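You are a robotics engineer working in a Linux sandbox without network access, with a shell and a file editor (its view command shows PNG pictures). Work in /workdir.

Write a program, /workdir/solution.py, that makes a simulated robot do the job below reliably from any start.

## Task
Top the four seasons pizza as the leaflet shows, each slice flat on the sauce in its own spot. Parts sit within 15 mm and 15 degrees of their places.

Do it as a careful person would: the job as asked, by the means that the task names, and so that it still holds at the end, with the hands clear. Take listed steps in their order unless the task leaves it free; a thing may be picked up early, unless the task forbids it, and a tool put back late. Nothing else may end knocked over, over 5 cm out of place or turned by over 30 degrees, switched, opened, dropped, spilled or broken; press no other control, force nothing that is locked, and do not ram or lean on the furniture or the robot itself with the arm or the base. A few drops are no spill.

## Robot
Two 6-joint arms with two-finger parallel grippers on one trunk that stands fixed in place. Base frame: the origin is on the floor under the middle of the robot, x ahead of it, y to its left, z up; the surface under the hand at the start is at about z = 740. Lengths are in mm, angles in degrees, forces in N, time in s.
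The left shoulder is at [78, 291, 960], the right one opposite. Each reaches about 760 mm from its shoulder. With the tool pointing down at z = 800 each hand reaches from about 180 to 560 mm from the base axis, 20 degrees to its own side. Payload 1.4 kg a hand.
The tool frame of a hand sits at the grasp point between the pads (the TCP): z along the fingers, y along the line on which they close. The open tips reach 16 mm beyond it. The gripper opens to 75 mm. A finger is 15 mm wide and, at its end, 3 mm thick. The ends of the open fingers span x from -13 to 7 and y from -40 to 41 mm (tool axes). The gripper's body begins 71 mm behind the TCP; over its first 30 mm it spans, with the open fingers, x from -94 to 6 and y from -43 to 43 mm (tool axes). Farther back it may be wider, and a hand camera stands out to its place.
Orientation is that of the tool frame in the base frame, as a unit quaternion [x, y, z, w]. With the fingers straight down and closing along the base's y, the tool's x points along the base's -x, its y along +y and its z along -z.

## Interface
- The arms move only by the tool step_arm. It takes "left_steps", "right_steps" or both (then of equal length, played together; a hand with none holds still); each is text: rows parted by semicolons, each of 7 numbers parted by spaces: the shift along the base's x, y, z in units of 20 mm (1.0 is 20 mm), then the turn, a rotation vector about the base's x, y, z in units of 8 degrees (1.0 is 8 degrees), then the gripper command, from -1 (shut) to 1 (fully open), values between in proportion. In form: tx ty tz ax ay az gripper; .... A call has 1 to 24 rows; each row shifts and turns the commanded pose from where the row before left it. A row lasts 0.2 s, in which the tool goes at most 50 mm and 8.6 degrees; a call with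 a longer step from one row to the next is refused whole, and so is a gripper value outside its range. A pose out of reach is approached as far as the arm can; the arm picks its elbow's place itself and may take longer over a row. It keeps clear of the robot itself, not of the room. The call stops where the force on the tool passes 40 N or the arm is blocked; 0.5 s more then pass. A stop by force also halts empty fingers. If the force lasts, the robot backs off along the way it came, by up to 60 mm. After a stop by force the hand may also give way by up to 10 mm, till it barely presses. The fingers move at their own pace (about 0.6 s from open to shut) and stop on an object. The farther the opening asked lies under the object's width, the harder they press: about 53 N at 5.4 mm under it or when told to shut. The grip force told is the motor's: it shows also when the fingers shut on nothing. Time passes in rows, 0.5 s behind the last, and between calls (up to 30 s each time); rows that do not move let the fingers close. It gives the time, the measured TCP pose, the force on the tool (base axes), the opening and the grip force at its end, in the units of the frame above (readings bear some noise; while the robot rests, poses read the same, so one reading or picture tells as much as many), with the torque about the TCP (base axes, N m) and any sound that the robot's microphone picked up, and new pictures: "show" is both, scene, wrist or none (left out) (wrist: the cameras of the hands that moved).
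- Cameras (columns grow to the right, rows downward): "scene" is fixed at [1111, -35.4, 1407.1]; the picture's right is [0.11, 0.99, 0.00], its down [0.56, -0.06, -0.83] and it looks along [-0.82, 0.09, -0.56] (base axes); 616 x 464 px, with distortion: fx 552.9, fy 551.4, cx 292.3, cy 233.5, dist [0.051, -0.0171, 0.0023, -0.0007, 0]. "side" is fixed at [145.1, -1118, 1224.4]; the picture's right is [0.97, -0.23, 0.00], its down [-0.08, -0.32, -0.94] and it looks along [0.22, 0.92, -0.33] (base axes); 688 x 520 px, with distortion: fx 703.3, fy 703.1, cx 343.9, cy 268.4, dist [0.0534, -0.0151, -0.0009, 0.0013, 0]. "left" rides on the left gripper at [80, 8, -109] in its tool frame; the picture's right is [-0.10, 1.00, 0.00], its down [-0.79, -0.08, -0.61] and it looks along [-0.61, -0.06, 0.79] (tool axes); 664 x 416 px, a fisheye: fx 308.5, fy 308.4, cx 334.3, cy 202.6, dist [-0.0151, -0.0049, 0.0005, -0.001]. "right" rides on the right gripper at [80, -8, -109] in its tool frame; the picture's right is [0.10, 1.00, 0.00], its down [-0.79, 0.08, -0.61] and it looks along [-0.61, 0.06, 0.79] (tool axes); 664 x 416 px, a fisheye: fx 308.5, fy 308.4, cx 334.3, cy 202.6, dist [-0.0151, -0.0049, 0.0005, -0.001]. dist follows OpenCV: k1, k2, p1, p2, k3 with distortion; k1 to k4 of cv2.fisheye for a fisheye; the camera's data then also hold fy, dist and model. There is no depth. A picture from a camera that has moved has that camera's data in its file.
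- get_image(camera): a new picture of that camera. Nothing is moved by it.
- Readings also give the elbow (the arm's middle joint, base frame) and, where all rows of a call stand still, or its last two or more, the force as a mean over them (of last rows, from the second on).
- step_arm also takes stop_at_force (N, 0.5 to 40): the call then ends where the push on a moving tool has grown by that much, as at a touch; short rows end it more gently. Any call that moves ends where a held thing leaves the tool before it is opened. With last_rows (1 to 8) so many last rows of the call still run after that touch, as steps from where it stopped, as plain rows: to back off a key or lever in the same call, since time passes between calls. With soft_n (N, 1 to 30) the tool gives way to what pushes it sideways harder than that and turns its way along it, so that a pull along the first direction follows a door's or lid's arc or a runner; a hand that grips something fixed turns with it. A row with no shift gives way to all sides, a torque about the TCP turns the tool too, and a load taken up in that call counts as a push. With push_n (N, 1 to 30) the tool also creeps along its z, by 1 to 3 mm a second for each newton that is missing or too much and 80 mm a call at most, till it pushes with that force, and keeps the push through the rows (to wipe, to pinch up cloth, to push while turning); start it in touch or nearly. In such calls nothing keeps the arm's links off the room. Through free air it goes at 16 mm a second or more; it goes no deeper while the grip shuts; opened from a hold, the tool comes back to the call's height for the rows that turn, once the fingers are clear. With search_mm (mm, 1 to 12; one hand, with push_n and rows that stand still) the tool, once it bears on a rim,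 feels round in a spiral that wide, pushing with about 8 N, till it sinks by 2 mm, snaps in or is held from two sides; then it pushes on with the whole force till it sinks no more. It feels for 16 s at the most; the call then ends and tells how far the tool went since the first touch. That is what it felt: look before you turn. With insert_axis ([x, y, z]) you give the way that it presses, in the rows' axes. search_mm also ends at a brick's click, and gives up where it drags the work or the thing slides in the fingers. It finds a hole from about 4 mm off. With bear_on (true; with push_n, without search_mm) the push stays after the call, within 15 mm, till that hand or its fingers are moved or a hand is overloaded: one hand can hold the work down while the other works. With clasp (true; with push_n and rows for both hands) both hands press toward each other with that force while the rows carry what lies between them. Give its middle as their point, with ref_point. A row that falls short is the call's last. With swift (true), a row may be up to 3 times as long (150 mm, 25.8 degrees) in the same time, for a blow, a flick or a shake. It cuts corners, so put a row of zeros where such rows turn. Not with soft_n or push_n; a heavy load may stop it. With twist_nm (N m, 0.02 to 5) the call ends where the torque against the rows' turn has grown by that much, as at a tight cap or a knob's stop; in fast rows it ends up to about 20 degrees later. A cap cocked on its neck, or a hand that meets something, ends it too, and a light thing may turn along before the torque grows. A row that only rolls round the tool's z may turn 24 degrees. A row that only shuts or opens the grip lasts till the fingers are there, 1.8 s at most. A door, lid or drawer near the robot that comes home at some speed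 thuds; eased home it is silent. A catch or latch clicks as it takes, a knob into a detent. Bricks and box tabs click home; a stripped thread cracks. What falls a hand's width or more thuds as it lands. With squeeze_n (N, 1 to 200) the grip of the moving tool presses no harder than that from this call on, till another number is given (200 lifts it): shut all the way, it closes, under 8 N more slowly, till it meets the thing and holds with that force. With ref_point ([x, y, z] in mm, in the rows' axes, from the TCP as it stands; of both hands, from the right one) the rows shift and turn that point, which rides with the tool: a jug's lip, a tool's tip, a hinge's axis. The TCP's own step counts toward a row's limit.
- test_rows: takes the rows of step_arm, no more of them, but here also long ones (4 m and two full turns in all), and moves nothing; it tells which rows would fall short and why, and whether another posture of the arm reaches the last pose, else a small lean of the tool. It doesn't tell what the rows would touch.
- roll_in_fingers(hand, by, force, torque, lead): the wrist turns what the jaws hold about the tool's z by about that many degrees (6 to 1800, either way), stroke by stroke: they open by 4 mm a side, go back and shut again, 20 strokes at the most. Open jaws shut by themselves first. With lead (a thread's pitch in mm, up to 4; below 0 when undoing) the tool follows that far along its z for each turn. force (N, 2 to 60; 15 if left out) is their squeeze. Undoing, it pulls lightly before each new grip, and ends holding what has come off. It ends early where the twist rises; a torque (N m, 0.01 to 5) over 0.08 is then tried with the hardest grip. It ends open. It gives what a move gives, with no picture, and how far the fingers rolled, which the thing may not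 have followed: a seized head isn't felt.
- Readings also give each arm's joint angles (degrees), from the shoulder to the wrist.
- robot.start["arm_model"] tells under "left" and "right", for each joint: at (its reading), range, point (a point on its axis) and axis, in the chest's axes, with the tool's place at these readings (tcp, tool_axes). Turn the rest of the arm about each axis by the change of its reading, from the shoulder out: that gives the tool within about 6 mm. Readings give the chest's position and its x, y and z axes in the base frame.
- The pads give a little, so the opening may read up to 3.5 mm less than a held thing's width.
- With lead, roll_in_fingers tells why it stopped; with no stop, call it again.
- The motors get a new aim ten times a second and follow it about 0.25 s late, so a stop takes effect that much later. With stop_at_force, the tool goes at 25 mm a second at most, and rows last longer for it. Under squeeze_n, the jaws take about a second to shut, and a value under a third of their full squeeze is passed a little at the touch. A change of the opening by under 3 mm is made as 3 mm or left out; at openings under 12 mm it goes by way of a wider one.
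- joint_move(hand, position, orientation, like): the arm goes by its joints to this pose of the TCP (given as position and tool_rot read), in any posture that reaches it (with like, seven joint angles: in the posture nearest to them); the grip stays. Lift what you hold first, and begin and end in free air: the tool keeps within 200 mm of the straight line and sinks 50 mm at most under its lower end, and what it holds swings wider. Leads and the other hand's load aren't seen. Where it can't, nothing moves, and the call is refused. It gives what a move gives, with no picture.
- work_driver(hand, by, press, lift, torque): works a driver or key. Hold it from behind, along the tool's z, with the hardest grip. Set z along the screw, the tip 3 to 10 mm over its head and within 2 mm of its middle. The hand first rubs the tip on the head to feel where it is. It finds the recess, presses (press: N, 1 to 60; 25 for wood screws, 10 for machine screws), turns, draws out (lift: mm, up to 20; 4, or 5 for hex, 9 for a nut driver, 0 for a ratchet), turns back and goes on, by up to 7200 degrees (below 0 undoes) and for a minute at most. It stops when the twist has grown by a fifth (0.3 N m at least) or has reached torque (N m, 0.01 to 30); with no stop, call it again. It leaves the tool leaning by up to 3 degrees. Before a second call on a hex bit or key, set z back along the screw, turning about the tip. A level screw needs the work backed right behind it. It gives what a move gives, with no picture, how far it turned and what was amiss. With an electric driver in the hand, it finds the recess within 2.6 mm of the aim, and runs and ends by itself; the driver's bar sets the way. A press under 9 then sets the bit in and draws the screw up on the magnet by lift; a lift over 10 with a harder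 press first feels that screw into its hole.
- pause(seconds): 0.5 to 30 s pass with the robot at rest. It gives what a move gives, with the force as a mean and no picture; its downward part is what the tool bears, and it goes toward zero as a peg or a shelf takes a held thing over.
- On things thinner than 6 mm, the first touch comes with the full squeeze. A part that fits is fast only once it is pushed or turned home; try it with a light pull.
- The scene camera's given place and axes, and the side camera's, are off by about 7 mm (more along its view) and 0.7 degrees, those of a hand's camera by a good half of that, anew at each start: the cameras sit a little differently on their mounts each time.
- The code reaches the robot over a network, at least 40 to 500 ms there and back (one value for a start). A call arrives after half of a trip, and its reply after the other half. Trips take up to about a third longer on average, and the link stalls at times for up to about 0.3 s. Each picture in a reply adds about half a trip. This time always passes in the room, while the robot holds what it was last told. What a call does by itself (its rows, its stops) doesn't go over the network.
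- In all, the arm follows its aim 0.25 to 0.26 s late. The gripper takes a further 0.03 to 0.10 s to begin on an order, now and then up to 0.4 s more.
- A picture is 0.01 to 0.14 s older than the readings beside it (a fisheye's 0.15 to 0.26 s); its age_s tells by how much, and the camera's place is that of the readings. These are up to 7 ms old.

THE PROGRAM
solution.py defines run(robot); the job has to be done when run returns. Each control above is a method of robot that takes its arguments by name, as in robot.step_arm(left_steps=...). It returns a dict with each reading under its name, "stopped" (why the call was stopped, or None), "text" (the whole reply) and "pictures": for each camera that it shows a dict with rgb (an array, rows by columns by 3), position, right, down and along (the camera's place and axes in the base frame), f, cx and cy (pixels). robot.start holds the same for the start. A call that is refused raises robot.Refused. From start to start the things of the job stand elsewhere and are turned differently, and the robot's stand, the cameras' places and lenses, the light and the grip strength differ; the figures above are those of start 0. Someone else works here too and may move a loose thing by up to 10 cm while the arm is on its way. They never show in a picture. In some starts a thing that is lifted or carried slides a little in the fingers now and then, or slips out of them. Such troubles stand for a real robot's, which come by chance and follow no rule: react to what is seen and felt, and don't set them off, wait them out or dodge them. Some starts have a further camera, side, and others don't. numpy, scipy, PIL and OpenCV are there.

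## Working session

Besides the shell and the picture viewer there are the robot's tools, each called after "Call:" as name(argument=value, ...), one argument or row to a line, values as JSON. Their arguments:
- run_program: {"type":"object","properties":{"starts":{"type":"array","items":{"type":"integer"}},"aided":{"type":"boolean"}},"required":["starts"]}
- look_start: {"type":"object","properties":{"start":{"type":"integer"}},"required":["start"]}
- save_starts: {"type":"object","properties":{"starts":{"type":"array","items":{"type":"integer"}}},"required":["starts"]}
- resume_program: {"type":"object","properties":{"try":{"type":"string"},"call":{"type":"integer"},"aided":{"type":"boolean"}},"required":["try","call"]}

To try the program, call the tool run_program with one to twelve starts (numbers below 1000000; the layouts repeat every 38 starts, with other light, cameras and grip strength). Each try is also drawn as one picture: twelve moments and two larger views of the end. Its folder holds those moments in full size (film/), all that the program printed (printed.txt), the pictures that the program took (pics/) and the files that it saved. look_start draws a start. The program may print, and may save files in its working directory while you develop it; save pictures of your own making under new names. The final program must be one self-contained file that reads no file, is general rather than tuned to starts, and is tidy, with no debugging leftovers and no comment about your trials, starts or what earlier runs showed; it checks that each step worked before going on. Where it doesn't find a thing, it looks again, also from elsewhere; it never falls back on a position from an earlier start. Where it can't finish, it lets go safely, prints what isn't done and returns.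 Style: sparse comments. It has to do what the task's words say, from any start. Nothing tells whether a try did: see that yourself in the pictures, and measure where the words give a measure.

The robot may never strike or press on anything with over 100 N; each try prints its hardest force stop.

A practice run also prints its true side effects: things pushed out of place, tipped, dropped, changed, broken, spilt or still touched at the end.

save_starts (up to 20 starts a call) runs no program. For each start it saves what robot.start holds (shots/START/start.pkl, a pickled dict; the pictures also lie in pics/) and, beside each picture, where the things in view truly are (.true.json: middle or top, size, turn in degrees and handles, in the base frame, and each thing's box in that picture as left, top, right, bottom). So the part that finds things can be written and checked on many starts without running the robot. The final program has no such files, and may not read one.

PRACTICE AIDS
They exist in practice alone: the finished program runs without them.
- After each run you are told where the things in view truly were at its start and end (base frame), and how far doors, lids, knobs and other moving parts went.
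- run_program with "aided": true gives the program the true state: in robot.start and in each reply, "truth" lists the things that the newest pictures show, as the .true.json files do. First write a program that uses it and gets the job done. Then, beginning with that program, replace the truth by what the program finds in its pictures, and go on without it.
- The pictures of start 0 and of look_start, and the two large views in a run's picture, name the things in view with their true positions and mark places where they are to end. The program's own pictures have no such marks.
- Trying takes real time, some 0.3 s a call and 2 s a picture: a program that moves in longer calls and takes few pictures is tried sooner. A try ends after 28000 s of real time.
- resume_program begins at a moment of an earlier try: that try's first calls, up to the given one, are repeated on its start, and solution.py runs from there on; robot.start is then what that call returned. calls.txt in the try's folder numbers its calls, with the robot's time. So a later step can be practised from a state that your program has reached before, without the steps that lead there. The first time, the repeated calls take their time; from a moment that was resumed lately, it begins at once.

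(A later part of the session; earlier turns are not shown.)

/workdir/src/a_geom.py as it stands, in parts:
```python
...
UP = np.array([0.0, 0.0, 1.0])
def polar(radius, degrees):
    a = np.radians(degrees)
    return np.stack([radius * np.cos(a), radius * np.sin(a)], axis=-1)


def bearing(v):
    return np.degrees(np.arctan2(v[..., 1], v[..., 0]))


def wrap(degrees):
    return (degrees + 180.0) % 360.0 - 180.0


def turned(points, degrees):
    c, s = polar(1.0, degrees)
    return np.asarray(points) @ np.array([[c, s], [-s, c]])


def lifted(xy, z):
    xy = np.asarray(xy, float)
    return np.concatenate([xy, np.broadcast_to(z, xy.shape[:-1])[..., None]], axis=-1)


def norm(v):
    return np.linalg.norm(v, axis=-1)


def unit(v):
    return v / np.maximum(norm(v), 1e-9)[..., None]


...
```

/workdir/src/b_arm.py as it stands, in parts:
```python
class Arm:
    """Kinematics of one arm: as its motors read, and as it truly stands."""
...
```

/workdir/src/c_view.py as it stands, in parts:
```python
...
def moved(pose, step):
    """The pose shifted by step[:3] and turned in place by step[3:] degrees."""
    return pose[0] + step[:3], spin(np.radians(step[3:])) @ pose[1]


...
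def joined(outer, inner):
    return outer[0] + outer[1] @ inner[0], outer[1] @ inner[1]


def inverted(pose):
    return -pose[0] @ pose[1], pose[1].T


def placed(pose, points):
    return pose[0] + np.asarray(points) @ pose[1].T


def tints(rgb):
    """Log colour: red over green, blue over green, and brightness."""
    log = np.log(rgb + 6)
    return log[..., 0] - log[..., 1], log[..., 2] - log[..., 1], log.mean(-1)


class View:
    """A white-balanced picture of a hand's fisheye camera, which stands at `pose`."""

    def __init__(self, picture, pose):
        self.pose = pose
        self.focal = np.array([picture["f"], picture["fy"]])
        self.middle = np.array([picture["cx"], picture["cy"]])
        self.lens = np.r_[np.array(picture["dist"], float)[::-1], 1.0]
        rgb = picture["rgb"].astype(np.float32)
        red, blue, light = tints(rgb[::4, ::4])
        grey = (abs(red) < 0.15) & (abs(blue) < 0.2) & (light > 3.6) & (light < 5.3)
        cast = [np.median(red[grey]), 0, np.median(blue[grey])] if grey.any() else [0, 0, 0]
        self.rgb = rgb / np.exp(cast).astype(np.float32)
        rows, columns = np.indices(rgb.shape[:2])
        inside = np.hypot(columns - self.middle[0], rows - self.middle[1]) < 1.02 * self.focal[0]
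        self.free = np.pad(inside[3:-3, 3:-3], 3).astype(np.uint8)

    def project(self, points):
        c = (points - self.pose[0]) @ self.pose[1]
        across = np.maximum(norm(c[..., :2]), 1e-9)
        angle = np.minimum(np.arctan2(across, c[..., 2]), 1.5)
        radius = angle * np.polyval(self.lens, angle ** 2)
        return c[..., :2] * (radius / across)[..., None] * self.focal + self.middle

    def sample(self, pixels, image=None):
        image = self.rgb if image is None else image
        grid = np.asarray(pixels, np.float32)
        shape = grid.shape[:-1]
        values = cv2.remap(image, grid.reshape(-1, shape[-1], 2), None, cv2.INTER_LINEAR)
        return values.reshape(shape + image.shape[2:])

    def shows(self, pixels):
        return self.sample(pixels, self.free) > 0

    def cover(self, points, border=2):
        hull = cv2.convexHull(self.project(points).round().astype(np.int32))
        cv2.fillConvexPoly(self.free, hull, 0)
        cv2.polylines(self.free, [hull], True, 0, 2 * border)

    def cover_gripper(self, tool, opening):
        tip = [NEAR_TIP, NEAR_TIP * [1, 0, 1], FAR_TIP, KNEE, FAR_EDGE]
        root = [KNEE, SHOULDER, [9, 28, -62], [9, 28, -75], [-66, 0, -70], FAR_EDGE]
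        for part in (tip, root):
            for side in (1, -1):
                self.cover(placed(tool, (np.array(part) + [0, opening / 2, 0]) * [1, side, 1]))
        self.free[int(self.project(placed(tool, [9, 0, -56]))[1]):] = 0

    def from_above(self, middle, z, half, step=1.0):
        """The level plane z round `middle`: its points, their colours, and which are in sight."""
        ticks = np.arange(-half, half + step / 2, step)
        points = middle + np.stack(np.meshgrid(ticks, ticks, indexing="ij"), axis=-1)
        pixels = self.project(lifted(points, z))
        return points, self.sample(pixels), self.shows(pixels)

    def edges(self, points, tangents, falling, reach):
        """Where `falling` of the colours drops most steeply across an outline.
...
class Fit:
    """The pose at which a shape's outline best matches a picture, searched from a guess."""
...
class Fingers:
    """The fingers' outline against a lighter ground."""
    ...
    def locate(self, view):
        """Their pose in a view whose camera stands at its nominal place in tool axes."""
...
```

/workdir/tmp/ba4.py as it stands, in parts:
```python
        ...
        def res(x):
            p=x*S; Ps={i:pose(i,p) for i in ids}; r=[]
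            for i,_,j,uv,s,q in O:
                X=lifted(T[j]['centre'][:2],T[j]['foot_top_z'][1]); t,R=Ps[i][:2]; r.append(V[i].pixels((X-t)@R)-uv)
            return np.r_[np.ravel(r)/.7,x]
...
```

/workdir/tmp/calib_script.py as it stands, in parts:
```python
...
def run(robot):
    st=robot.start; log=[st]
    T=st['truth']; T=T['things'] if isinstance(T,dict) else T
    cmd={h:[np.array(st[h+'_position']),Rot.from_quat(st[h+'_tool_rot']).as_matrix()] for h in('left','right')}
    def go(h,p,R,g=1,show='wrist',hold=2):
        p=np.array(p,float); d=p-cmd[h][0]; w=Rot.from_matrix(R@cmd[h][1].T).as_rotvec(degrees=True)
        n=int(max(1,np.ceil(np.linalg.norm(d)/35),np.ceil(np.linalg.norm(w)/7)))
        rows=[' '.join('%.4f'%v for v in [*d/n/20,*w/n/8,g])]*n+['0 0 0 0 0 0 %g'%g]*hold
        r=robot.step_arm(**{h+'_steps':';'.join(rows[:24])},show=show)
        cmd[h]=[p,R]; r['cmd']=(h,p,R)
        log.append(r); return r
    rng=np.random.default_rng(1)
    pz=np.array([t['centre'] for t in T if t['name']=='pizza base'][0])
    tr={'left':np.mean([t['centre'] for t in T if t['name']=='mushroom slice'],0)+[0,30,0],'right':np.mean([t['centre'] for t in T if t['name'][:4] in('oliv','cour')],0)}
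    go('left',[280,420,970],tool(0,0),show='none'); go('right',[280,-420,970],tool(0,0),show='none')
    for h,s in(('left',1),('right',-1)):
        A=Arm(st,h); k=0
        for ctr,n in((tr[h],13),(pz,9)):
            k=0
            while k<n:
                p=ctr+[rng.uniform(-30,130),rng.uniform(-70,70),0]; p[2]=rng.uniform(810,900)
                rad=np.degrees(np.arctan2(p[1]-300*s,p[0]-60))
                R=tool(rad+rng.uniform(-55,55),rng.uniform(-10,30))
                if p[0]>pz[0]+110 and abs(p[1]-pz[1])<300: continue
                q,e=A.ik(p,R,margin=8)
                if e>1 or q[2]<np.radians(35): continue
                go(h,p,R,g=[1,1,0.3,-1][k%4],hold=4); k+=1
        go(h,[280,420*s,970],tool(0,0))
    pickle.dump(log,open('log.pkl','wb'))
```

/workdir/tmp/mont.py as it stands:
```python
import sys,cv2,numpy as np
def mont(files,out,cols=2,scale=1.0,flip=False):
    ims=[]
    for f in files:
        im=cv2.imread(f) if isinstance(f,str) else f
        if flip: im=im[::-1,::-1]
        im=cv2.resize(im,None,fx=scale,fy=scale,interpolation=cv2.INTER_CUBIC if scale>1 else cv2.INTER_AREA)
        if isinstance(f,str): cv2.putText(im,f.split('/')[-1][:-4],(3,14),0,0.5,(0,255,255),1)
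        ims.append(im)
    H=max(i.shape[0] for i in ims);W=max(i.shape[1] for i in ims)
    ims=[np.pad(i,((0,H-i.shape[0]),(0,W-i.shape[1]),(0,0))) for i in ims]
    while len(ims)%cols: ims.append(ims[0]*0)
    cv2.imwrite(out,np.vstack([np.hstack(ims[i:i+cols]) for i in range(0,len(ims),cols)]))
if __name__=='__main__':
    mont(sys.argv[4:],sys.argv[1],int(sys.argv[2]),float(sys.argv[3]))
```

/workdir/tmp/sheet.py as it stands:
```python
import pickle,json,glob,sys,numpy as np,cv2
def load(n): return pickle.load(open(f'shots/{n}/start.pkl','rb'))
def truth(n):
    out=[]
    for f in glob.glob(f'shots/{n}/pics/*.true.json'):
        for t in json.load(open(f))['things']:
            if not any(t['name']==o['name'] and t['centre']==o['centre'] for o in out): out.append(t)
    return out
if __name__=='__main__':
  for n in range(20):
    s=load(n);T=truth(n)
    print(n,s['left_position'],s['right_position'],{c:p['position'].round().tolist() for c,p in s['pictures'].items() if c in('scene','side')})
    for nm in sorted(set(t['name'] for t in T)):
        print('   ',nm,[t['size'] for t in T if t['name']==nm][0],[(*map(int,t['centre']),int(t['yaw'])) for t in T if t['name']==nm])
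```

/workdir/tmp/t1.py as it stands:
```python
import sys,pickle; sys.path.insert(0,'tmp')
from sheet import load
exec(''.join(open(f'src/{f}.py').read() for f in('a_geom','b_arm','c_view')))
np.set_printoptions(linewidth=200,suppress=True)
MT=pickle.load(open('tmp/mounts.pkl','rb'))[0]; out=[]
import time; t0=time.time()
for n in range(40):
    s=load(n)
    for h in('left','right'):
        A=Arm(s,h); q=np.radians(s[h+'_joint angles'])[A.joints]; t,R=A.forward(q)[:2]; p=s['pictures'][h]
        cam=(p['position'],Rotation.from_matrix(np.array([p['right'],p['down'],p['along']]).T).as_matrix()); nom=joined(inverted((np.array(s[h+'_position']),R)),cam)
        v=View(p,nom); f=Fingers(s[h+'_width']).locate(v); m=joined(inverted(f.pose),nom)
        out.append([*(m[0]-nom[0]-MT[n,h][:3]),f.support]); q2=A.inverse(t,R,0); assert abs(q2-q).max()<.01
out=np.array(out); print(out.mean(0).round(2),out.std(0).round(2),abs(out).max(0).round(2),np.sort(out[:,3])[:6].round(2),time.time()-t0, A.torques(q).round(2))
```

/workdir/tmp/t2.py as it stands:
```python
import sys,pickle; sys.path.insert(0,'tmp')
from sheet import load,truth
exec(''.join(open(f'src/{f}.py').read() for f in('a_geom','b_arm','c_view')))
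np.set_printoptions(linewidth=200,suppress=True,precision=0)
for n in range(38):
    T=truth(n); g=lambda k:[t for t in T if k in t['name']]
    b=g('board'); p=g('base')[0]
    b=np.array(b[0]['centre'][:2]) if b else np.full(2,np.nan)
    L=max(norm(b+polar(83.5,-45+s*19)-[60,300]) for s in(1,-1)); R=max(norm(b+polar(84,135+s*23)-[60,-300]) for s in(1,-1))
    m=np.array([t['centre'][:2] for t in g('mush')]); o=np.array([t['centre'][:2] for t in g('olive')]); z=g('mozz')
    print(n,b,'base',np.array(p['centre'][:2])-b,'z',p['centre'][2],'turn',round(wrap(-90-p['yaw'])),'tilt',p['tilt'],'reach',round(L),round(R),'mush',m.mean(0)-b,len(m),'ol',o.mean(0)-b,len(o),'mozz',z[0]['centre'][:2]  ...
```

```bash
cd /workdir; sed -i 's/round(L),round(R)/np.round(L),np.round(R)/' tmp/t2.py; python3 tmp/t2.py
```

```text
0 [433.  51.] base [-66. -12.] z 761.0 turn -44 tilt 0 reach 531.0 548.0 mush [-46. 246.] 3 ol [ -65. -274.] 4 mozz [512.0, -208.0]
1 [nan nan] base [nan nan] z 761.0 turn 140 tilt 0 reach nan nan mush [nan nan] 3 ol [nan nan] 4 mozz [601.0, -233.0]
2 [nan nan] base [nan nan] z 761.0 turn -159 tilt 0 reach nan nan mush [nan nan] 3 ol [nan nan] 4 mozz [563.0, -132.0]
3 [nan nan] base [nan nan] z 761.0 turn -140 tilt 0 reach nan nan mush [nan nan] 3 ol [nan nan] 4 mozz [507.0, -185.0]
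4 [nan nan] base [nan nan] z 763.0 turn -114 tilt 1 reach nan nan mush [nan nan] 3 ol [nan nan] 4 mozz [613.0, -182.0]
5 [401. -48.] base [ 32. -45.] z 761.0 turn 3 tilt 0 reach 567.0 452.0 mush [ -7. 239.] 3 ol [ -60. -262.] 4 mozz [486.0, -305.0]
6 [nan nan] base [nan nan] z 761.0 turn -160 tilt 0 reach nan nan mush [nan nan] 3 ol [nan nan] 4 mozz [617.0, -230.0]
7 [nan nan] base [nan nan] z 761.0 turn -23 tilt 0 reach nan nan mush [nan nan] 3 ol [nan nan] 4 mozz [556.0, -320.0]
8 [nan nan] base [nan nan] z 761.0 turn -68 tilt 0 reach nan nan mush [nan nan] 3 ol [nan nan] 4 mozz [664.0, -218.0]
9 [nan nan] base [nan nan] z 761.0 turn 170 tilt 0 reach nan nan mush [nan nan] 3 ol [nan nan] 4 mozz [554.0, -260.0]
10 [nan nan] base [nan nan] z 761.0 turn -83 tilt 0 reach nan nan mush [nan nan] 3 ol [nan nan] 4 mozz [513.0, -334.0]
11 [nan nan] base [nan nan] z 761.0 turn -38 tilt 0 reach nan nan mush [nan nan] 3 ol [nan nan] 4 mozz [661.0, -221.0]
12 [nan nan] base [nan nan] z 761.0 turn -56 tilt 0 reach nan nan mush [nan nan] 3 ol [nan nan] 4 mozz [639.0, -242.0]
13 [nan nan] base [nan nan] z 761.0 turn 11 tilt 0 reach nan nan mush [nan nan] 3 ol [nan nan] 4 mozz [543.0, -234.0]
14 [437. 122.] base [ 30. -15.] z 761.0 turn -61 tilt 0 reach 500.0 608.0 mush [ -7. 229.] 3 ol [ -40. -279.] 4 mozz [540.0, -138.0]
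15 [nan nan] base [nan nan] z 762.0 turn -91 tilt 0 reach nan nan mush [nan nan] 3 ol [nan nan] 4 mozz [541.0, -205.0]
16 [445. -20.] base [  -1. -126.] z 761.0 turn 16 tilt 0 reach 582.0 503.0 mush [-15. 221.] 3 ol [ -46. -263.] 4 mozz [543.0, -264.0]
17 [nan nan] base [nan nan] z 763.0 turn 165 tilt 0 reach nan nan mush [nan nan] 3 ol [nan nan] 4 mozz [638.0, -256.0]
18 [nan nan] base [nan nan] z 761.0 turn 8 tilt 0 reach nan nan mush [nan nan] 3 ol [nan nan] 4 mozz [558.0, -144.0]
19 [nan nan] base [nan nan] z 761.0 turn -108 tilt 0 reach nan nan mush [nan nan] 3 ol [nan nan] 4 mozz [599.0, -218.0]
20 [nan nan] base [nan nan] z 762.0 turn 16 tilt 0 reach nan nan mush [nan nan] 3 ol [nan nan] 4 mozz [664.0, -175.0]
21 [461.  26.] base [46. 74.] z 761.0 turn -114 tilt 0 reach 568.0 547.0 mush [ 19. 225.] 3 ol [ -30. -292.] 4 mozz [575.0, -244.0]
22 [nan nan] base [nan nan] z 761.0 turn -66 tilt 0 reach nan nan mush [nan nan] 3 ol [nan nan] 4 mozz [502.0, -254.0]
23 [nan nan] base [nan nan] z 761.0 turn -98 tilt 0 reach nan nan mush [nan nan] 3 ol [nan nan] 4 mozz [569.0, -230.0]
24 [nan nan] base [nan nan] z 761.0 turn -137 tilt 0 reach nan nan mush [nan nan] 3 ol [nan nan] 4 mozz [565.0, -232.0]
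25 [nan nan] base [nan nan] z 762.0 turn -28 tilt 0 reach nan nan mush [nan nan] 3 ol [nan nan] 4 mozz [567.0, -237.0]
26 [454.  -7.] base [ -44. -113.] z 761.0 turn 3 tilt 0 reach 581.0 519.0 mush [ 67. 259.] 3 ol [ -32. -256.] 4 mozz [565.0, -245.0]
27 [436. -41.] base [-72. 119.] z 763.0 turn 82 tilt 1 reach 588.0 482.0 mush [-21. 235.] 3 ol [ -18. -242.] 4 mozz [562.0, -304.0]
28 [nan nan] base [nan nan] z 761.0 turn 155 tilt 0 reach nan nan mush [nan nan] 3 ol [nan nan] 4 mozz [657.0, -286.0]
29 [500. -49.] base [ -9. 137.] z 763.0 turn 149 tilt 1 reach 643.0 524.0 mush [-20. 250.] 3 ol [ -89. -244.] 4 mozz [553.0, -265.0]
30 [nan nan] base [nan nan] z 761.0 turn 23 tilt 0 reach nan nan mush [nan nan] 3 ol [nan nan] 4 mozz [614.0, -344.0]
31 [nan nan] base [nan nan] z 761.0 turn -18 tilt 0 reach nan nan mush [nan nan] 3 ol [nan nan] 4 mozz [602.0, -183.0]
32 [360. -49.] base [-18. -41.] z 761.0 turn 97 tilt 0 reach 541.0 425.0 mush [ -6. 247.] 3 ol [ -15. -268.] 4 mozz [489.0, -329.0]
33 [384.  51.] base [ 16. -45.] z 761.0 turn -59 tilt 0 reach 491.0 519.0 mush [ 46. 250.] 3 ol [  33. -257.] 4 mozz [562.0, -204.0]
34 [nan nan] base [nan nan] z 761.0 turn 7 tilt 0 reach nan nan mush [nan nan] 3 ol [nan nan] 4 mozz [612.0, -305.0]
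35 [nan nan] base [nan nan] z 761.0 turn 125 tilt 0 reach nan nan mush [nan nan] 3 ol [nan nan] 4 mozz [507.0, -172.0]
36 [nan nan] base [nan nan] z 761.0 turn 172 tilt 0 reach nan nan mush [nan nan] 3 ol [nan nan] 4 mozz [604.0, -316.0]
37 [357.  60.] base [-23. -80.] z 761.0 turn -156 tilt 0 reach 464.0 512.0 mush [ 23. 241.] 3 ol [   0. -286.] 4 mozz [501.0, -207.0]
```

```bash
cd /workdir; cat > tmp/t3.py <<'E'
import sys,pickle; sys.path.insert(0,'tmp')
from mont import mont
exec(''.join(open(f'src/{f}.py').read() for f in('a_geom','b_arm','c_view')))
P=pickle.load(open('tmp/poses.pkl','rb')); print(type(P),list(P)[:3]); 
ims=[]
for n in(0,5,14):
    L=pickle.load(open(f'runs/006_start{n}/log.pkl','rb'))
    if n==0: print({k:v for k,v in L[3]['pictures']['left'].items() if k!='rgb'})
    T={(t['name'],tuple(t['centre'])):t for r in L for t in r.get('truth',[])}.values()
    for kind,cnt in(('oliv',3),('cour',1),('mozz',1)):
        c=[]
        for (i,h),pose in P[n].items():
            v=View(L[i]['pictures'][h],pose[:2])
            for t in T:
                X=np.array(t['centre'])
                uv=v.project(X)
                if t['name'][:4]==kind and 45<uv[1]<170 and 50<uv[0]<610: c.append((norm(X-pose[0]),i,h,uv))
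        c.sort(key=lambda a:a[0])
        for d,i,h,uv in c[:cnt]:
            r=24 if kind=='oliv' else 48
            im=cv2.getRectSubPix(L[i]['pictures'][h]['rgb'],(2*r,2*r),tuple(map(float,uv)))[...,::-1]
            ims.append(cv2.resize(np.clip(im*1.5,0,255).astype('u1'),(240,240),interpolation=cv2.INTER_CUBIC))
mont(ims,'tmp/a.png',5)
E
rm -f tmp/a.png; python3 tmp/t3.py
```

```text
<class 'dict'> [0, 5, 14]
{'position': array([391. , 318.5, 930.7]), 'right': array([-0.8388,  0.5444,  0.005 ]), 'down': array([0.4201, 0.6414, 0.6419]), 'along': array([ 0.3464,  0.5405, -0.7667]), 'f': 308.5, 'cx': 334.3, 'cy': 202.6, 'fy': 308.4, 'dist': array([-0.0151, -0.0049,  0.0005, -0.001 ]), 'model': 'fisheye', 'age_s': 0.187}
```

View /workdir/tmp/a.png

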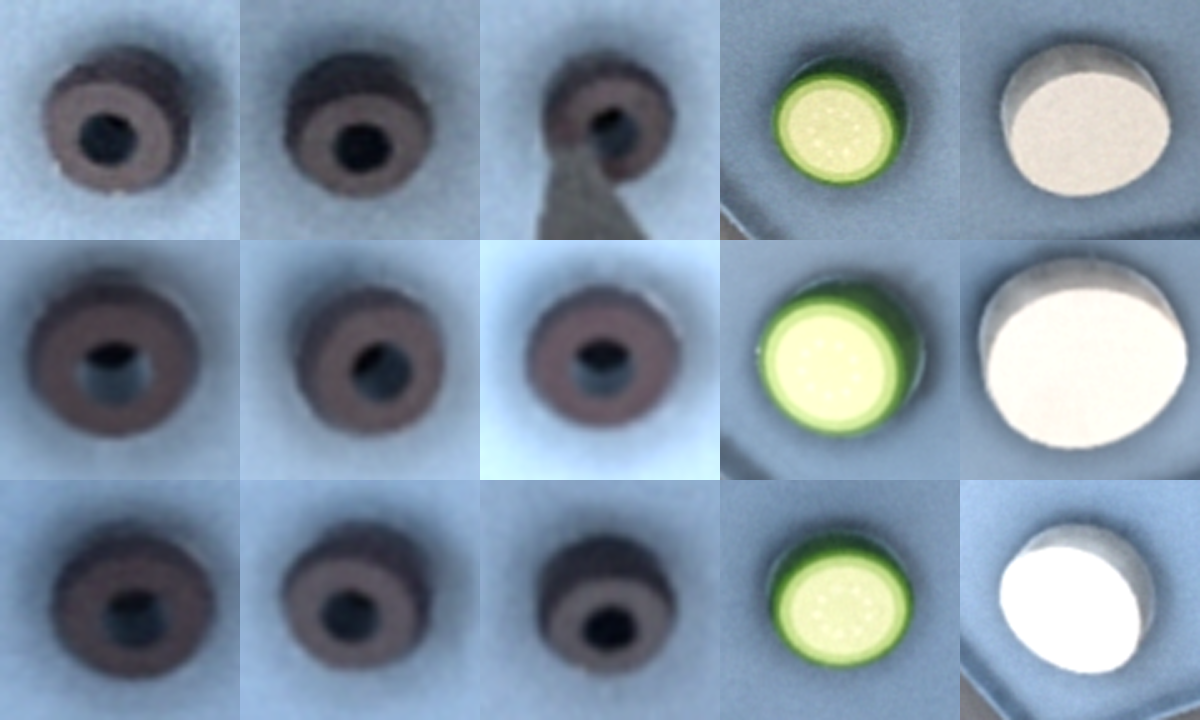

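```bash
cd /workdir
cat tmp/piz2.py | head -60; python3 - <<'E'
import re
s=open('/workdir/src/c_view.py').read()
old=s[s.index('        rgb = picture["rgb"].astype(np.float32)'):s.index('        inside = np.hypot')]
s=s.replace(old,'        self.rgb = picture["rgb"].astype(np.float32)\n        rows, columns = np.indices(self.rgb.shape[:2])\n')
s=s.replace('A white-balanced picture','A picture')
open('/workdir/src/c_view.py','w').write(s)
E
```

```text
import sys,pickle; sys.path.insert(0,'tmp')
from v1 import *
np.set_printoptions(linewidth=200,suppress=True)
POS=pickle.load(open('tmp/poses.pkl','rb')); D={'in':[],'out':[]}
for si,n in enumerate((0,5,14)):
    L=pickle.load(open(f'runs/006_start{n}/log.pkl','rb')); t=[t for t in L[0]['truth'] if t['name']=='pizza base'][0]; c=np.array(t['centre'][:2])
    for (i,h),(T,R) in POS[n].items():
        v=View(L[i]['pictures'][h]); v.t,v.R=T,R
        a=np.arange(0,360,2.); rr=np.arange(85,150,.25); X=lifted(c+polar(rr[None],a[:,None]+t['yaw']),765.); uv=v.project(X); col=v.sample(uv)
        lum=col.mean(-1); red=(col[...,0]-col[...,1]-(col[...,1]-col[...,2])*.6)/(lum.mean(1,keepdims=True)+1); yel=(col[...,1]-col[...,2])/(lum.mean(1,keepdims=True)+1)
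        for k in range(len(a)):
            if not v.inside(uv[k]).all() or norm(X[k,80]-T)>330: continue
            e=polar(1,a[k]+t['yaw']); m=(X[k,100,:2]-T[:2])@e/(T[2]-765)
            if red[k,:10].mean()<.4: continue
            j=np.argmax(red[k]<red[k,:10].mean()*.2)
            if j<25 or j>200 or yel[k,j+8:j+20].mean()<.2: continue
            lo=red[k,j+8:j+16].mean(); hi=red[k,j-24:j-14].mean(); j0=j-16+np.clip((red[k,j-16:j+8]-lo)/(hi-lo),0,1).sum()-.5
            D['in'].append((si,a[k],m,85+.25*j0))
            j2=j+20+np.argmax(yel[k,j+20:]<.08)
            if j2>j+30 and j2<250 and abs(yel[k,j2+3:j2+9]).mean()<.12:
                g=np.convolve(lum[k,j2-16:j2+8],[-1,-1,-1,0,1,1,1],'valid'); D['out'].append((si,a[k],m,85+.25*(j2-13+g.argmax())))
pickle.dump(D,open('tmp/crust.pkl','wb'))
for k in D:
    d=np.array(D[k]); a=np.radians(d[:,1]); kn=np.array([-2.5,-1.5,-1,-.75,-.5,-.25,0,.25,.5,.75,1,1.5,2,3]); d[:,2]=np.clip(d[:,2],-2.5,3)
    B=np.array([np.interp(d[:,2],kn,e) for e in np.eye(len(kn))]).T; K=14
    F=np.concatenate([np.c_[np.cos(j*a),np.sin(j*a)] for j in range(1,K+1)],1); A=np.c_[B,F]; w=np.ones(len(d))
    for _ in range(10): x=np.linalg.lstsq(A*w[:,None],d[:,3]*w,rcond=None)[0]; r=A@x-d[:,3]; w=1/np.sqrt(1+(r/.5)**2)
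    print(k,len(d),'med res',np.median(abs(r)).round(2)); print(np.c_[kn,x[:len(kn)],B.sum(0)].T.round(1)); print(x[len(kn):].reshape(-1,2).T.round(2))
```

```bash
cd /workdir; rm -f tmp/a.png; python3 -c "
import sys; sys.path.insert(0,'tmp')
from mont import mont
from sheet import load
import cv2,numpy as np
ims=[]
for n in range(38):
    im=np.ascontiguousarray(load(n)['pictures']['scene']['rgb'][170:,:,::-1]); im=cv2.resize(im,(308,147),interpolation=cv2.INTER_AREA); cv2.putText(im,str(n),(3,14),0,.5,(0,255,255),1); ims.append(im)
mont(ims,'tmp/a.png',5)"
```

```text
(no output)
```

View /workdir/tmp/a.png

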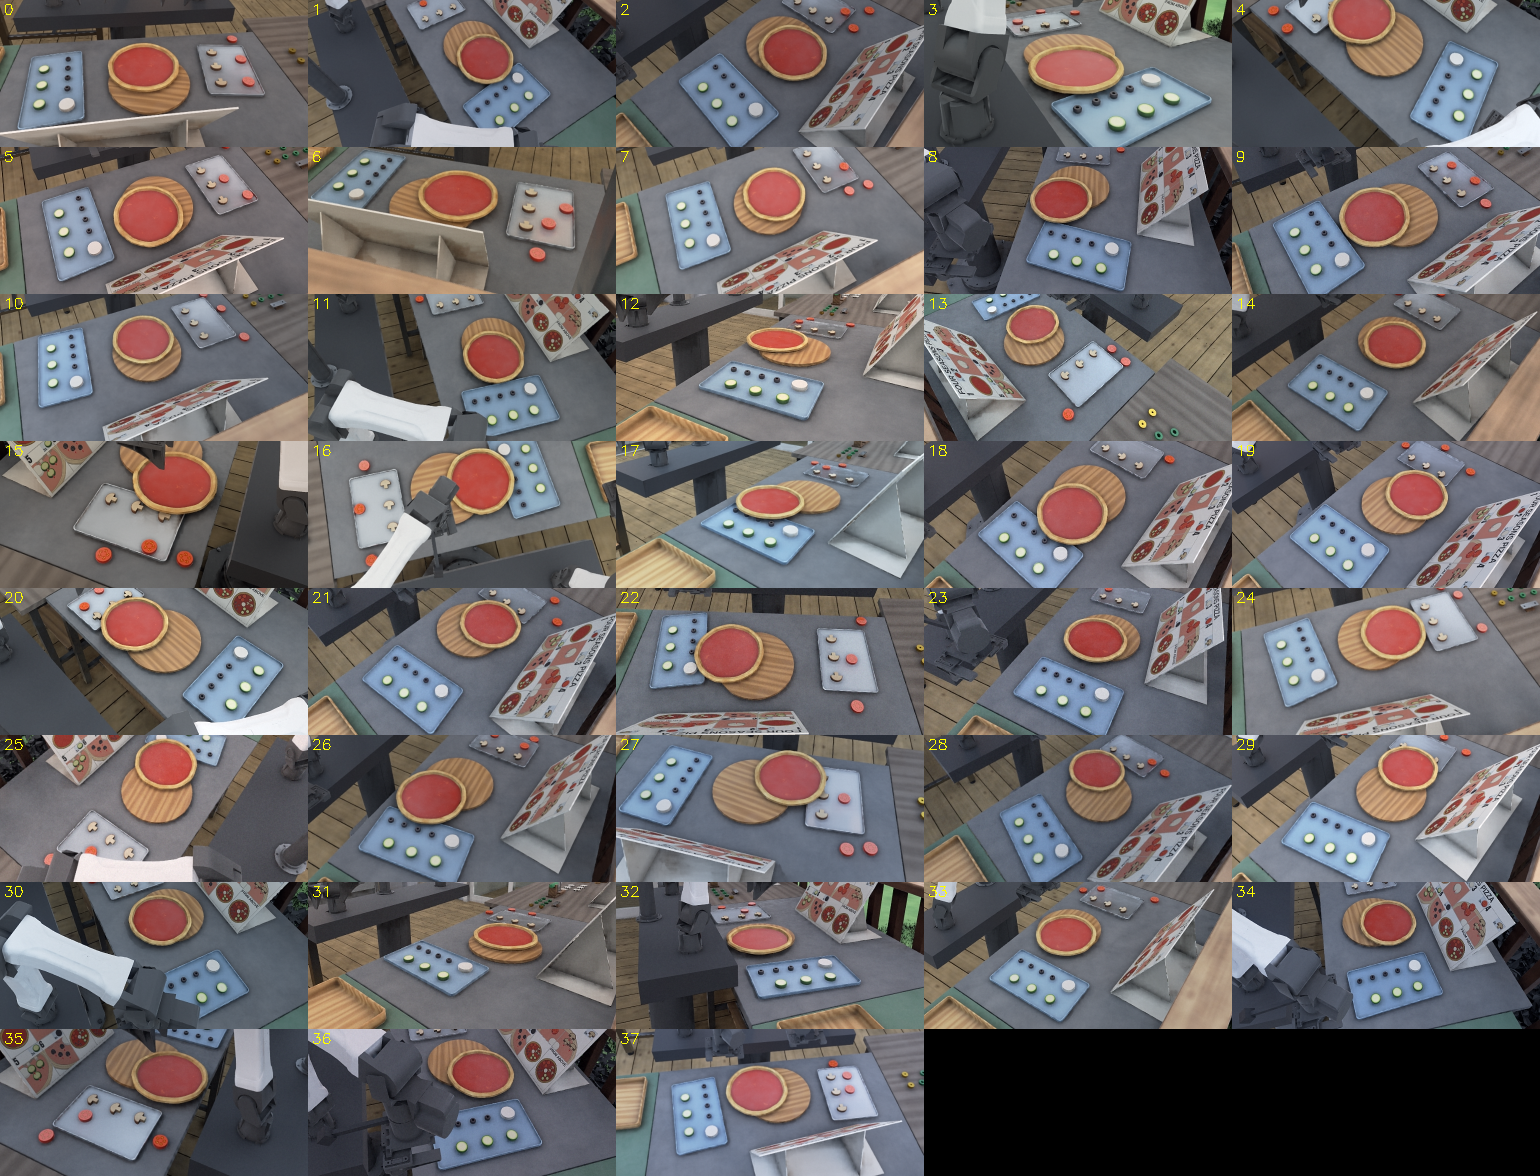

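```bash
cd /workdir; cat > src/d_shapes.py <<'E'


TABLE, TRAY, BOARD_TOP, SAUCE = 740.0, 744.0, 753.0, 761.0


def ring_kernel(inner, outer, step):
    ticks = step * np.arange(-int(outer / step), int(outer / step) + 1)
    radii = np.hypot(ticks[:, None], ticks)
    kernel = ((radii >= inner) & (radii <= outer)).astype(np.float32)
    return kernel / kernel.sum()


def mean_over(image, seen, kernel):
    """The kernel's mean of the pixels in sight, and their share."""
    share = cv2.filter2D(seen.astype(np.float32), -1, kernel, borderType=cv2.BORDER_CONSTANT)
    total = cv2.filter2D(image * seen[..., None], -1, kernel, borderType=cv2.BORDER_CONSTANT)
    return total.reshape(image.shape) / np.maximum(share, 1e-3)[..., None], share


class Disc:
    """A round thing known by its size and tint. Its frame sits in the middle of its face."""

    blur = 0.5
    turns = (0,)
    least_sight, least_support = 0.5, 0.65
    tilt_doubt = 2.0

    def __init__(self, name, radius, face, height, red, blue):
        self.name, self.radius, self.face, self.height = name, radius, face, height
        self.red, self.blue = red, blue
        self.core, self.halo = face - 2, face + 1.5
        angles = np.arange(0, 360, 7.5)
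        self.footprint = polar(radius, angles)
        self.points, self.tangents = lifted(polar(face, angles), 0), lifted(polar(1, angles + 90), 0)

    def distance(self, xy):
        return norm(xy) - self.radius

    def outline(self, eye):
        return self.points, self.tangents

    def colour(self, view, pose, outward=-2.5):
        """The usual colour beside the outline."""
        points, tangents = self.outline(placed(inverted(pose), view.pose[0]))
        pixels = view.project(placed(pose, points + outward * np.cross(tangents, UP)))
        colours = view.sample(pixels)[view.shows(pixels)]
        return np.median(colours, axis=0) if len(colours) else np.zeros(3)

    def falling(self, view, pose):
        face = self.colour(view, pose)
        return lambda colours: -norm(colours - face)

    def suits(self, face, ground):
        red, blue, _ = tints(face)
        return (red > self.red[0]) & (red < self.red[1]) & (blue > self.blue[0]) & (blue < self.blue[1])

    def patches(self, view, middle, z, span):
        """Places near `middle` with an even patch of this size and tint, the clearest first."""
        step = max(1.5, self.face / 25)
        points, colours, seen = view.from_above(middle, z, span + self.halo + 8, step)
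        log = np.log(colours + 6)
        both, share = mean_over(np.dstack([log, (log ** 2).sum(-1)]), seen, ring_kernel(0, self.core, step))
        face, mottle = both[..., :3], np.sqrt(abs(both[..., 3] - (both[..., :3] ** 2).sum(-1)))
        ground, around = mean_over(log, seen, ring_kernel(self.halo, self.halo + 3.5 * step, step))
        score = (norm(face - ground) - 0.7 * mottle) * np.minimum(share, around)
        score *= self.suits(np.exp(face) - 6, np.exp(ground) - 6) & (norm(points - middle) < span)
        peaks = (score > 0.05) & (score == cv2.dilate(score, np.ones((11, 11))))
        return points[peaks][np.argsort(-score[peaks])]

    def align(self, view, pose, span=6):
        """The shift and turn of a rough pose that give the most contrast along the outline."""
        falling = self.falling(view, pose)
        shifts = lifted(np.mgrid[-span:span + 1:2, -span:span + 1:2].reshape(2, -1).T, 0)
        choices = []
        for turn in self.turns:
            trial = moved(pose, np.r_[0, 0, 0, turn * UP])
            points, tangents = self.outline(placed(inverted(trial), view.pose[0]))
            inner, outer = (view.project(placed(trial, points + side * np.cross(tangents, UP)) + shifts[:, None])
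                            for side in (-2, 2))
            drop = np.clip(falling(view.sample(inner)) - falling(view.sample(outer)), -40, 40)
            score = (drop * view.shows(inner) * view.shows(outer)).sum(1)
            choices.append((score.max(), (trial[0] + shifts[score.argmax()], trial[1])))
        return max(choices, key=lambda choice: choice[0])[1]

    def measure(self, view, guess, spread=(8, 8, 8, 5, 5, 15), reaches=(7, 4, 3, 2)):
        """The fit from a close guess, or None if the picture doesn't bear it out."""
        fit = Fit(view, self, guess, spread, reaches)
        good = fit.sight > self.least_sight and fit.support > self.least_support
        return fit if good and self.suits(self.colour(view, fit.pose), self.colour(view, fit.pose, 5)) else None

    def search(self, view, middle, z, span, tries=4):
        for place in self.patches(view, middle, z, span)[:tries]:
            fit = self.measure(view, self.align(view, (lifted(place, z), np.eye(3))))
            if fit:
                yield fit


class Mozzarella(Disc):
    def suits(self, face, ground):
        return super().suits(face, ground) & (tints(face)[2] > tints(ground)[2] + 0.1)


class Olive(Disc):
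    """Dark all over, so its outline takes in the near side down to the foot."""

    blur = 0.9
    least_support = 0.55

    def outline(self, eye):
        facing = np.cross(self.tangents, UP) @ eye > 0
        return self.points - np.where(facing, self.height - 2, 1.5)[:, None] * UP, self.tangents

    def falling(self, view, pose):
        ground = self.colour(view, pose, 5)
        return lambda colours: np.maximum(ground - colours, 0).max(-1)

    def suits(self, face, ground):
        return super().suits(face, ground) & ((face + 6) / (ground + 6) < 0.75).any(-1)


class Mushroom(Disc):
    """A half round cap toward its x, on a square stem."""

    turns = range(0, 360, 15)
    EDGE, STEM = -3.5, 13.0

    def __init__(self, *sizes):
        super().__init__(*sizes)
        self.core, self.halo = 11, 20
        stem, angles = self.STEM, np.linspace(-80, 80, 24)
        runs = [([0, 17], [0, 9]), ([-3, stem / 2], [-11, stem / 2]), ([-stem, 4.5], [-stem, -4.5]),
                ([-11, -stem / 2], [-3, -stem / 2]), ([0, -9], [0, -17])]
        points = np.vstack([polar(self.face, angles)] + [np.linspace(a, b, 5) for a, b in runs])
        tangents = np.vstack([polar(1, angles + 90)] + [[unit(np.subtract(b, a))] * 5 for a, b in runs])
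        self.points, self.tangents = lifted(points + [self.EDGE, 0], 0), lifted(tangents, 0)
        corners = [[-stem, stem / 2], [-stem, -stem / 2]]
        self.footprint = np.vstack([polar(self.radius, np.arange(-90, 91, 5)), corners]) + [self.EDGE, 0]

    def distance(self, xy):
        xy = xy - [self.EDGE, 0]
        cap = np.maximum(norm(xy) - self.radius, -xy[..., 0])
        return np.minimum(cap, abs(xy + [self.STEM / 2, 0]).max(-1) - self.STEM / 2)


class Base(Disc):
    """The pizza base, seen by the foot of its crust, whose waves tell how it is turned."""

    least_sight, least_support = 0.25, 0.5
    tilt_doubt = 0.3
    SPECKS = np.array([[53, -62], [-82, 10], [-18, 20]])

    def __init__(self, *sizes):
        super().__init__(*sizes)
        self.angles = np.arange(0, 360, 3.0)
        self.points = lifted(polar(self.face + self.waves(self.angles), self.angles), 0)
        self.tangents = lifted(polar(1, self.angles + 90), 0)

    @staticmethod
    def waves(degrees):
        a = np.radians(degrees)
        return 0.65 * np.cos(5 * a) - 0.25 * np.cos(11 * a) + 0.42 * np.sin(11 * a)

    def distance(self, xy):
        return abs(norm(xy) - 116) - 9.5

    def outline(self, eye):
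        bare = np.cross(self.tangents, UP) @ eye - self.face < 0.35 * eye[2]
        bare[::20] |= ~bare.any()
        return self.points[bare], self.tangents[bare]

    def falling(self, view, pose):
        return lambda colours: colours @ np.array([0.7, -1.5, 0.5])

    def align(self, view, pose, span=10):
        pose = Fit(view, self, super().align(view, pose, span), [15, 15, 20, 5, 5, 0.1], (14, 9, 6, 4)).pose
        points, tangents = self.outline(placed(inverted(pose), view.pose[0]))
        angles = bearing(points)
        circle = [placed(pose, lifted(polar(self.face + more, angles), 0)) for more in (0, 1)]
        found, normals, trust = view.edges(circle[0], tangents @ pose[1].T, self.falling(view, pose), 4)
        pixels = view.project(circle[0])
        scale = ((view.project(circle[1]) - pixels) * normals).sum(1)
        turns = np.arange(0, 360, 2.0)
        misses = ((found - pixels) * normals).sum(1) - scale * self.waves(angles - turns[:, None])
        smooth = np.c_[scale, polar(scale, angles), polar(scale, 2 * angles)] * trust[:, None]
        misses = misses * trust - misses * trust @ np.linalg.pinv(smooth).T @ smooth.T
        cost = np.log1p((misses / 0.5) ** 2).sum(1) - self.speckle(view, pose, turns)
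        return moved(pose, np.r_[0, 0, 0, turns[cost.argmin()] * UP])

    def speckle(self, view, pose, turns):
        """How well each turn puts the sauce's three light specks where the picture has such."""
        middles = polar(norm(self.SPECKS), bearing(self.SPECKS) + turns[:, None])[:, :, None]
        levels = []
        for radius in (2, 10):
            pixels = view.project(placed(pose, lifted(middles + polar(radius, np.arange(0, 360, 20)), 0)))
            red, blue, _ = tints(view.sample(pixels))
            levels.append(np.mean(red - 2 * blue, axis=-1))
        return 100 * (np.clip(levels[0] - levels[1], 0, 0.1) * view.shows(pixels).all(-1)).sum(1)


class Board(Disc):
    """Mostly hidden under the base, so that only an arc of it shows."""

    blur = 1.0
    least_sight, least_support = 0.2, 0.6
    tilt_doubt = 1.0

    def falling(self, view, pose):
        return lambda colours: colours[..., 0] - colours[..., 2]

    def patches(self, view, middle, z, span):
        points, colours, seen = view.from_above(middle, z, span + self.face + 15, 3.0)
        wood = np.where(self.suits(colours, None), 1.0, -1.0) * seen
        kernel = ring_kernel(self.face - 15, self.face, 3.0)
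        inner = cv2.filter2D(wood, -1, kernel, borderType=cv2.BORDER_CONSTANT)
        kernel = ring_kernel(self.face + 1, self.face + 15, 3.0)
        outer = cv2.filter2D(wood, -1, kernel, borderType=cv2.BORDER_CONSTANT)
        score = (inner - np.maximum(outer, -inner)) * (norm(points - middle) < span) * (inner > 0)
        return points.reshape(-1, 2)[[score.argmax()]]

    def measure(self, view, guess):
        return super().measure(view, guess, (12, 12, 6, 1, 1, 1), (10, 6, 4, 3))


BASE = Base("base", 125, 105.6, 8, (0.35, 1.6), (-0.4, 0.3))
BOARD = Board("board", 136, 136, 13, (0.15, 0.55), (-0.9, -0.17))
MOZZARELLA = Mozzarella("mozzarella", 23, 22, 13, (-0.1, 0.15), (-0.2, 0.1))
TOMATO = Disc("tomato", 20, 19.8, 11, (0.33, 1.4), (-0.5, 0.2))
MUSHROOM = Mushroom("mushroom", 20, 18.8, 11, (0.0, 0.3), (-0.5, -0.05))
COURGETTE = Disc("courgette", 18, 15.6, 11, (-0.25, 0.05), (-0.8, -0.1))
OLIVE = Olive("olive", 9.3, 8.6, 11, (-0.15, 0.45), (-0.2, 0.3))
E
cat > tmp/t4.py <<'E'
import sys,pickle,time; sys.path.insert(0,'tmp')
exec(''.join(open(f'src/{f}.py').read() for f in('a_geom','b_arm','c_view','d_shapes')))
np.set_printoptions(linewidth=200,suppress=True,precision=2)
P=pickle.load(open('tmp/poses.pkl','rb'))
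K={'mozz':MOZZARELLA,'toma':TOMATO,'mush':MUSHROOM,'cour':COURGETTE,'oliv':OLIVE,'pizz':BASE,'roun':BOARD}
for n in(0,5,14):
    L=pickle.load(open(f'runs/006_start{n}/log.pkl','rb')); S={k:[] for k in K}; M={k:0 for k in K}; t0=time.time()
    T={(t['name'],tuple(t['centre'])):t for r in L for t in r.get('truth',[])}.values()
    pz=[np.array(t['centre'],float) for t in T if t['name'][:4]=='pizz'][0]
    for (i,h),pose in P[n].items():
        v=View(L[i]['pictures'][h],pose[:2]); A=Arm(L[0],h); pic=L[i]['pictures'][h]
        R=Rotation.from_quat(L[i][h+'_tool_rot']).as_matrix(); cam=(pic['position'],Rotation.from_matrix(np.array([pic['right'],pic['down'],pic['along']]).T).as_matrix()); nom=joined(inverted((np.array(L[i][h+'_position']),R)),cam)
        f=Fingers(L[i][h+'_width']).locate(View(pic,nom)); v.cover_gripper(joined(v.pose,joined(inverted(nom),f.pose)),L[i][h+'_width'])
        for t in sorted(T,key=lambda t:t['name'][:4]=='roun'):
            k=t['name'][:4]
            if k not in K: continue
            s=K[k]; z={'pizz':761,'roun':753}.get(k,t['foot_top_z'][1]); X=lifted(t['centre'][:2],z)
            if k=='roun': v.cover(lifted(np.vstack([BASE.footprint+pz[:2]]*2),np.repeat([753,770],48)),3)
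            if v.shows(v.project(X+s.points)).mean()<(.8 if s.face<30 else .4) or norm(X-v.pose[0])>400: continue
            f=next(s.search(v,X[:2]+[4,-3],z,25 if s.face<30 else 150),None)
            if f is None: M[k]+=1; continue
            d=f.pose[0]-X; u=unit(X-v.pose[0]); D=norm(X-v.pose[0]); c=s.colour(v,f.pose)
            S[k].append([d@u/D*100,norm(d-d@u*u),np.degrees(np.arccos(f.pose[1][2,2])),wrap(bearing(f.pose[1][:,0])-t['yaw']-(90 if k=='mush' else 0)),f.support,*tints(c)[:2]])
    print(n,round(time.time()-t0))
    for k in K:
        a=np.array(S[k]); 
        if len(a): print(' ',k,len(a),'miss',M[k],'mean',a.mean(0),'sd',a.std(0)[:5],'min',a.min(0)[4:],'max',a.max(0)[5:])
        else: print(' ',k,'miss',M[k])
E
python3 tmp/t4.py
```

```text
0 3
  mozz 15 miss 0 mean [-1.93  0.88  1.02 83.99  0.97  0.03 -0.03] sd [0.58 0.28 0.68 0.03 0.03] min [ 0.92  0.02 -0.05] max [ 0.04 -0.01]
  toma 21 miss 1 mean [   3.63    0.4     0.99 -100.75    0.99    0.7    -0.17] sd [ 0.76  0.16  0.92 51.97  0.02] min [ 0.96  0.46 -0.39] max [ 0.97 -0.04]
  mush 29 miss 0 mean [ 1.77  0.76  1.28 -2.93  0.98  0.12 -0.16] sd [ 0.69  2.05  1.65 12.45  0.06] min [ 0.68  0.09 -0.18] max [ 0.16 -0.1 ]
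  cour 23 miss 0 mean [ 1.14  0.57  1.51 84.03  0.99 -0.04 -0.31] sd [0.73 0.45 0.89 0.06 0.03] min [ 0.88 -0.05 -0.39] max [-0.03 -0.19]
  oliv 45 miss 3 mean [-2.63  0.94  2.4  84.01  0.89  0.02  0.12] sd [1.15 0.54 1.62 0.44 0.1 ] min [ 0.6  -0.07  0.05] max [0.14 0.21]
  pizz 26 miss 0 mean [ 0.53  1.84  0.77 13.97  0.99  0.77 -0.11] sd [ 1.97  2.65  1.11 36.98  0.02] min [ 0.88  0.42 -0.3 ] max [ 0.89 -0.02]
  roun 9 miss 0 mean [  0.02   0.85   0.26 102.     0.95   0.25  -0.27] sd [0.7  0.52 0.17 0.   0.08] min [ 0.8   0.22 -0.32] max [ 0.29 -0.24]
5 4
  mozz 18 miss 0 mean [-1.94  0.47  1.3  88.    0.96  0.01 -0.01] sd [1.17 0.25 1.18 0.12 0.05] min [ 0.85 -0.01 -0.03] max [0.03 0.  ]
  toma 19 miss 0 mean [ 3.76  0.59  1.07 10.04  0.98  0.66 -0.15] sd [  0.97   0.33   1.64 112.54   0.03] min [ 0.88  0.49 -0.4 ] max [ 0.96 -0.05]
  mush 31 miss 1 mean [ 1.92  0.41  1.38 -0.5   0.98  0.11 -0.15] sd [0.81 0.23 0.54 0.61 0.02] min [ 0.94  0.07 -0.17] max [ 0.13 -0.13]
  cour 28 miss 0 mean [ 0.62  0.42  1.49 88.03  0.99 -0.05 -0.28] sd [1.13 0.24 0.85 0.09 0.02] min [ 0.92 -0.06 -0.37] max [-0.03 -0.21]
  oliv 44 miss 4 mean [-2.01  0.62  2.68 88.19  0.85  0.01  0.13] sd [1.4  0.4  1.97 0.76 0.11] min [ 0.62 -0.13  0.09] max [0.12 0.21]
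  pizz 31 miss 11 mean [ 2.49  9.29  2.14  6.99  0.94  0.66 -0.11] sd [ 6.66 25.28  4.   46.93  0.14] min [ 0.51  0.36 -0.36] max [ 0.86 -0.02]
  roun 7 miss 0 mean [-0.97  2.46  0.43 97.    0.94  0.24 -0.24] sd [1.38 1.76 0.31 0.   0.07] min [ 0.81  0.22 -0.27] max [ 0.26 -0.21]
14 3
  mozz 17 miss 0 mean [-1.5   0.54  0.96 81.98  0.97  0.01 -0.01] sd [0.8  0.19 0.83 0.04 0.03] min [ 0.92  0.   -0.03] max [0.03 0.01]
  toma 14 miss 0 mean [  3.31   0.57   0.8  -59.84   1.     0.78  -0.23] sd [ 0.48  0.25  0.85 78.81  0.01] min [ 1.    0.58 -0.37] max [ 0.92 -0.09]
  mush 33 miss 0 mean [  1.72   2.     1.6  -10.14   0.95   0.11  -0.16] sd [ 1.04  4.08  1.59 27.1   0.09] min [ 0.67  0.04 -0.18] max [ 0.12 -0.07]
  cour 20 miss 0 mean [ 0.73  0.37  1.77 82.02  1.   -0.07 -0.28] sd [0.58 0.18 0.62 0.06 0.  ] min [ 0.98 -0.08 -0.36] max [-0.05 -0.23]
  oliv 41 miss 3 mean [-2.13  0.71  2.43 82.05  0.87  0.01  0.15] sd [1.17 0.31 1.4  0.81 0.09] min [ 0.65 -0.1   0.11] max [0.08 0.24]
  pizz 27 miss 0 mean [ 0.49  2.48  0.73 -0.02  1.    0.7  -0.07] sd [ 2.37  2.76  0.74 35.81  0.01] min [ 0.95  0.41 -0.2 ] max [0.84 0.01]
  roun 1 miss 0 mean [ 0.44  0.89  0.49 81.    0.9   0.25 -0.27] sd [0. 0. 0. 0. 0.] min [ 0.9   0.25 -0.27] max [ 0.25 -0.27]
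```

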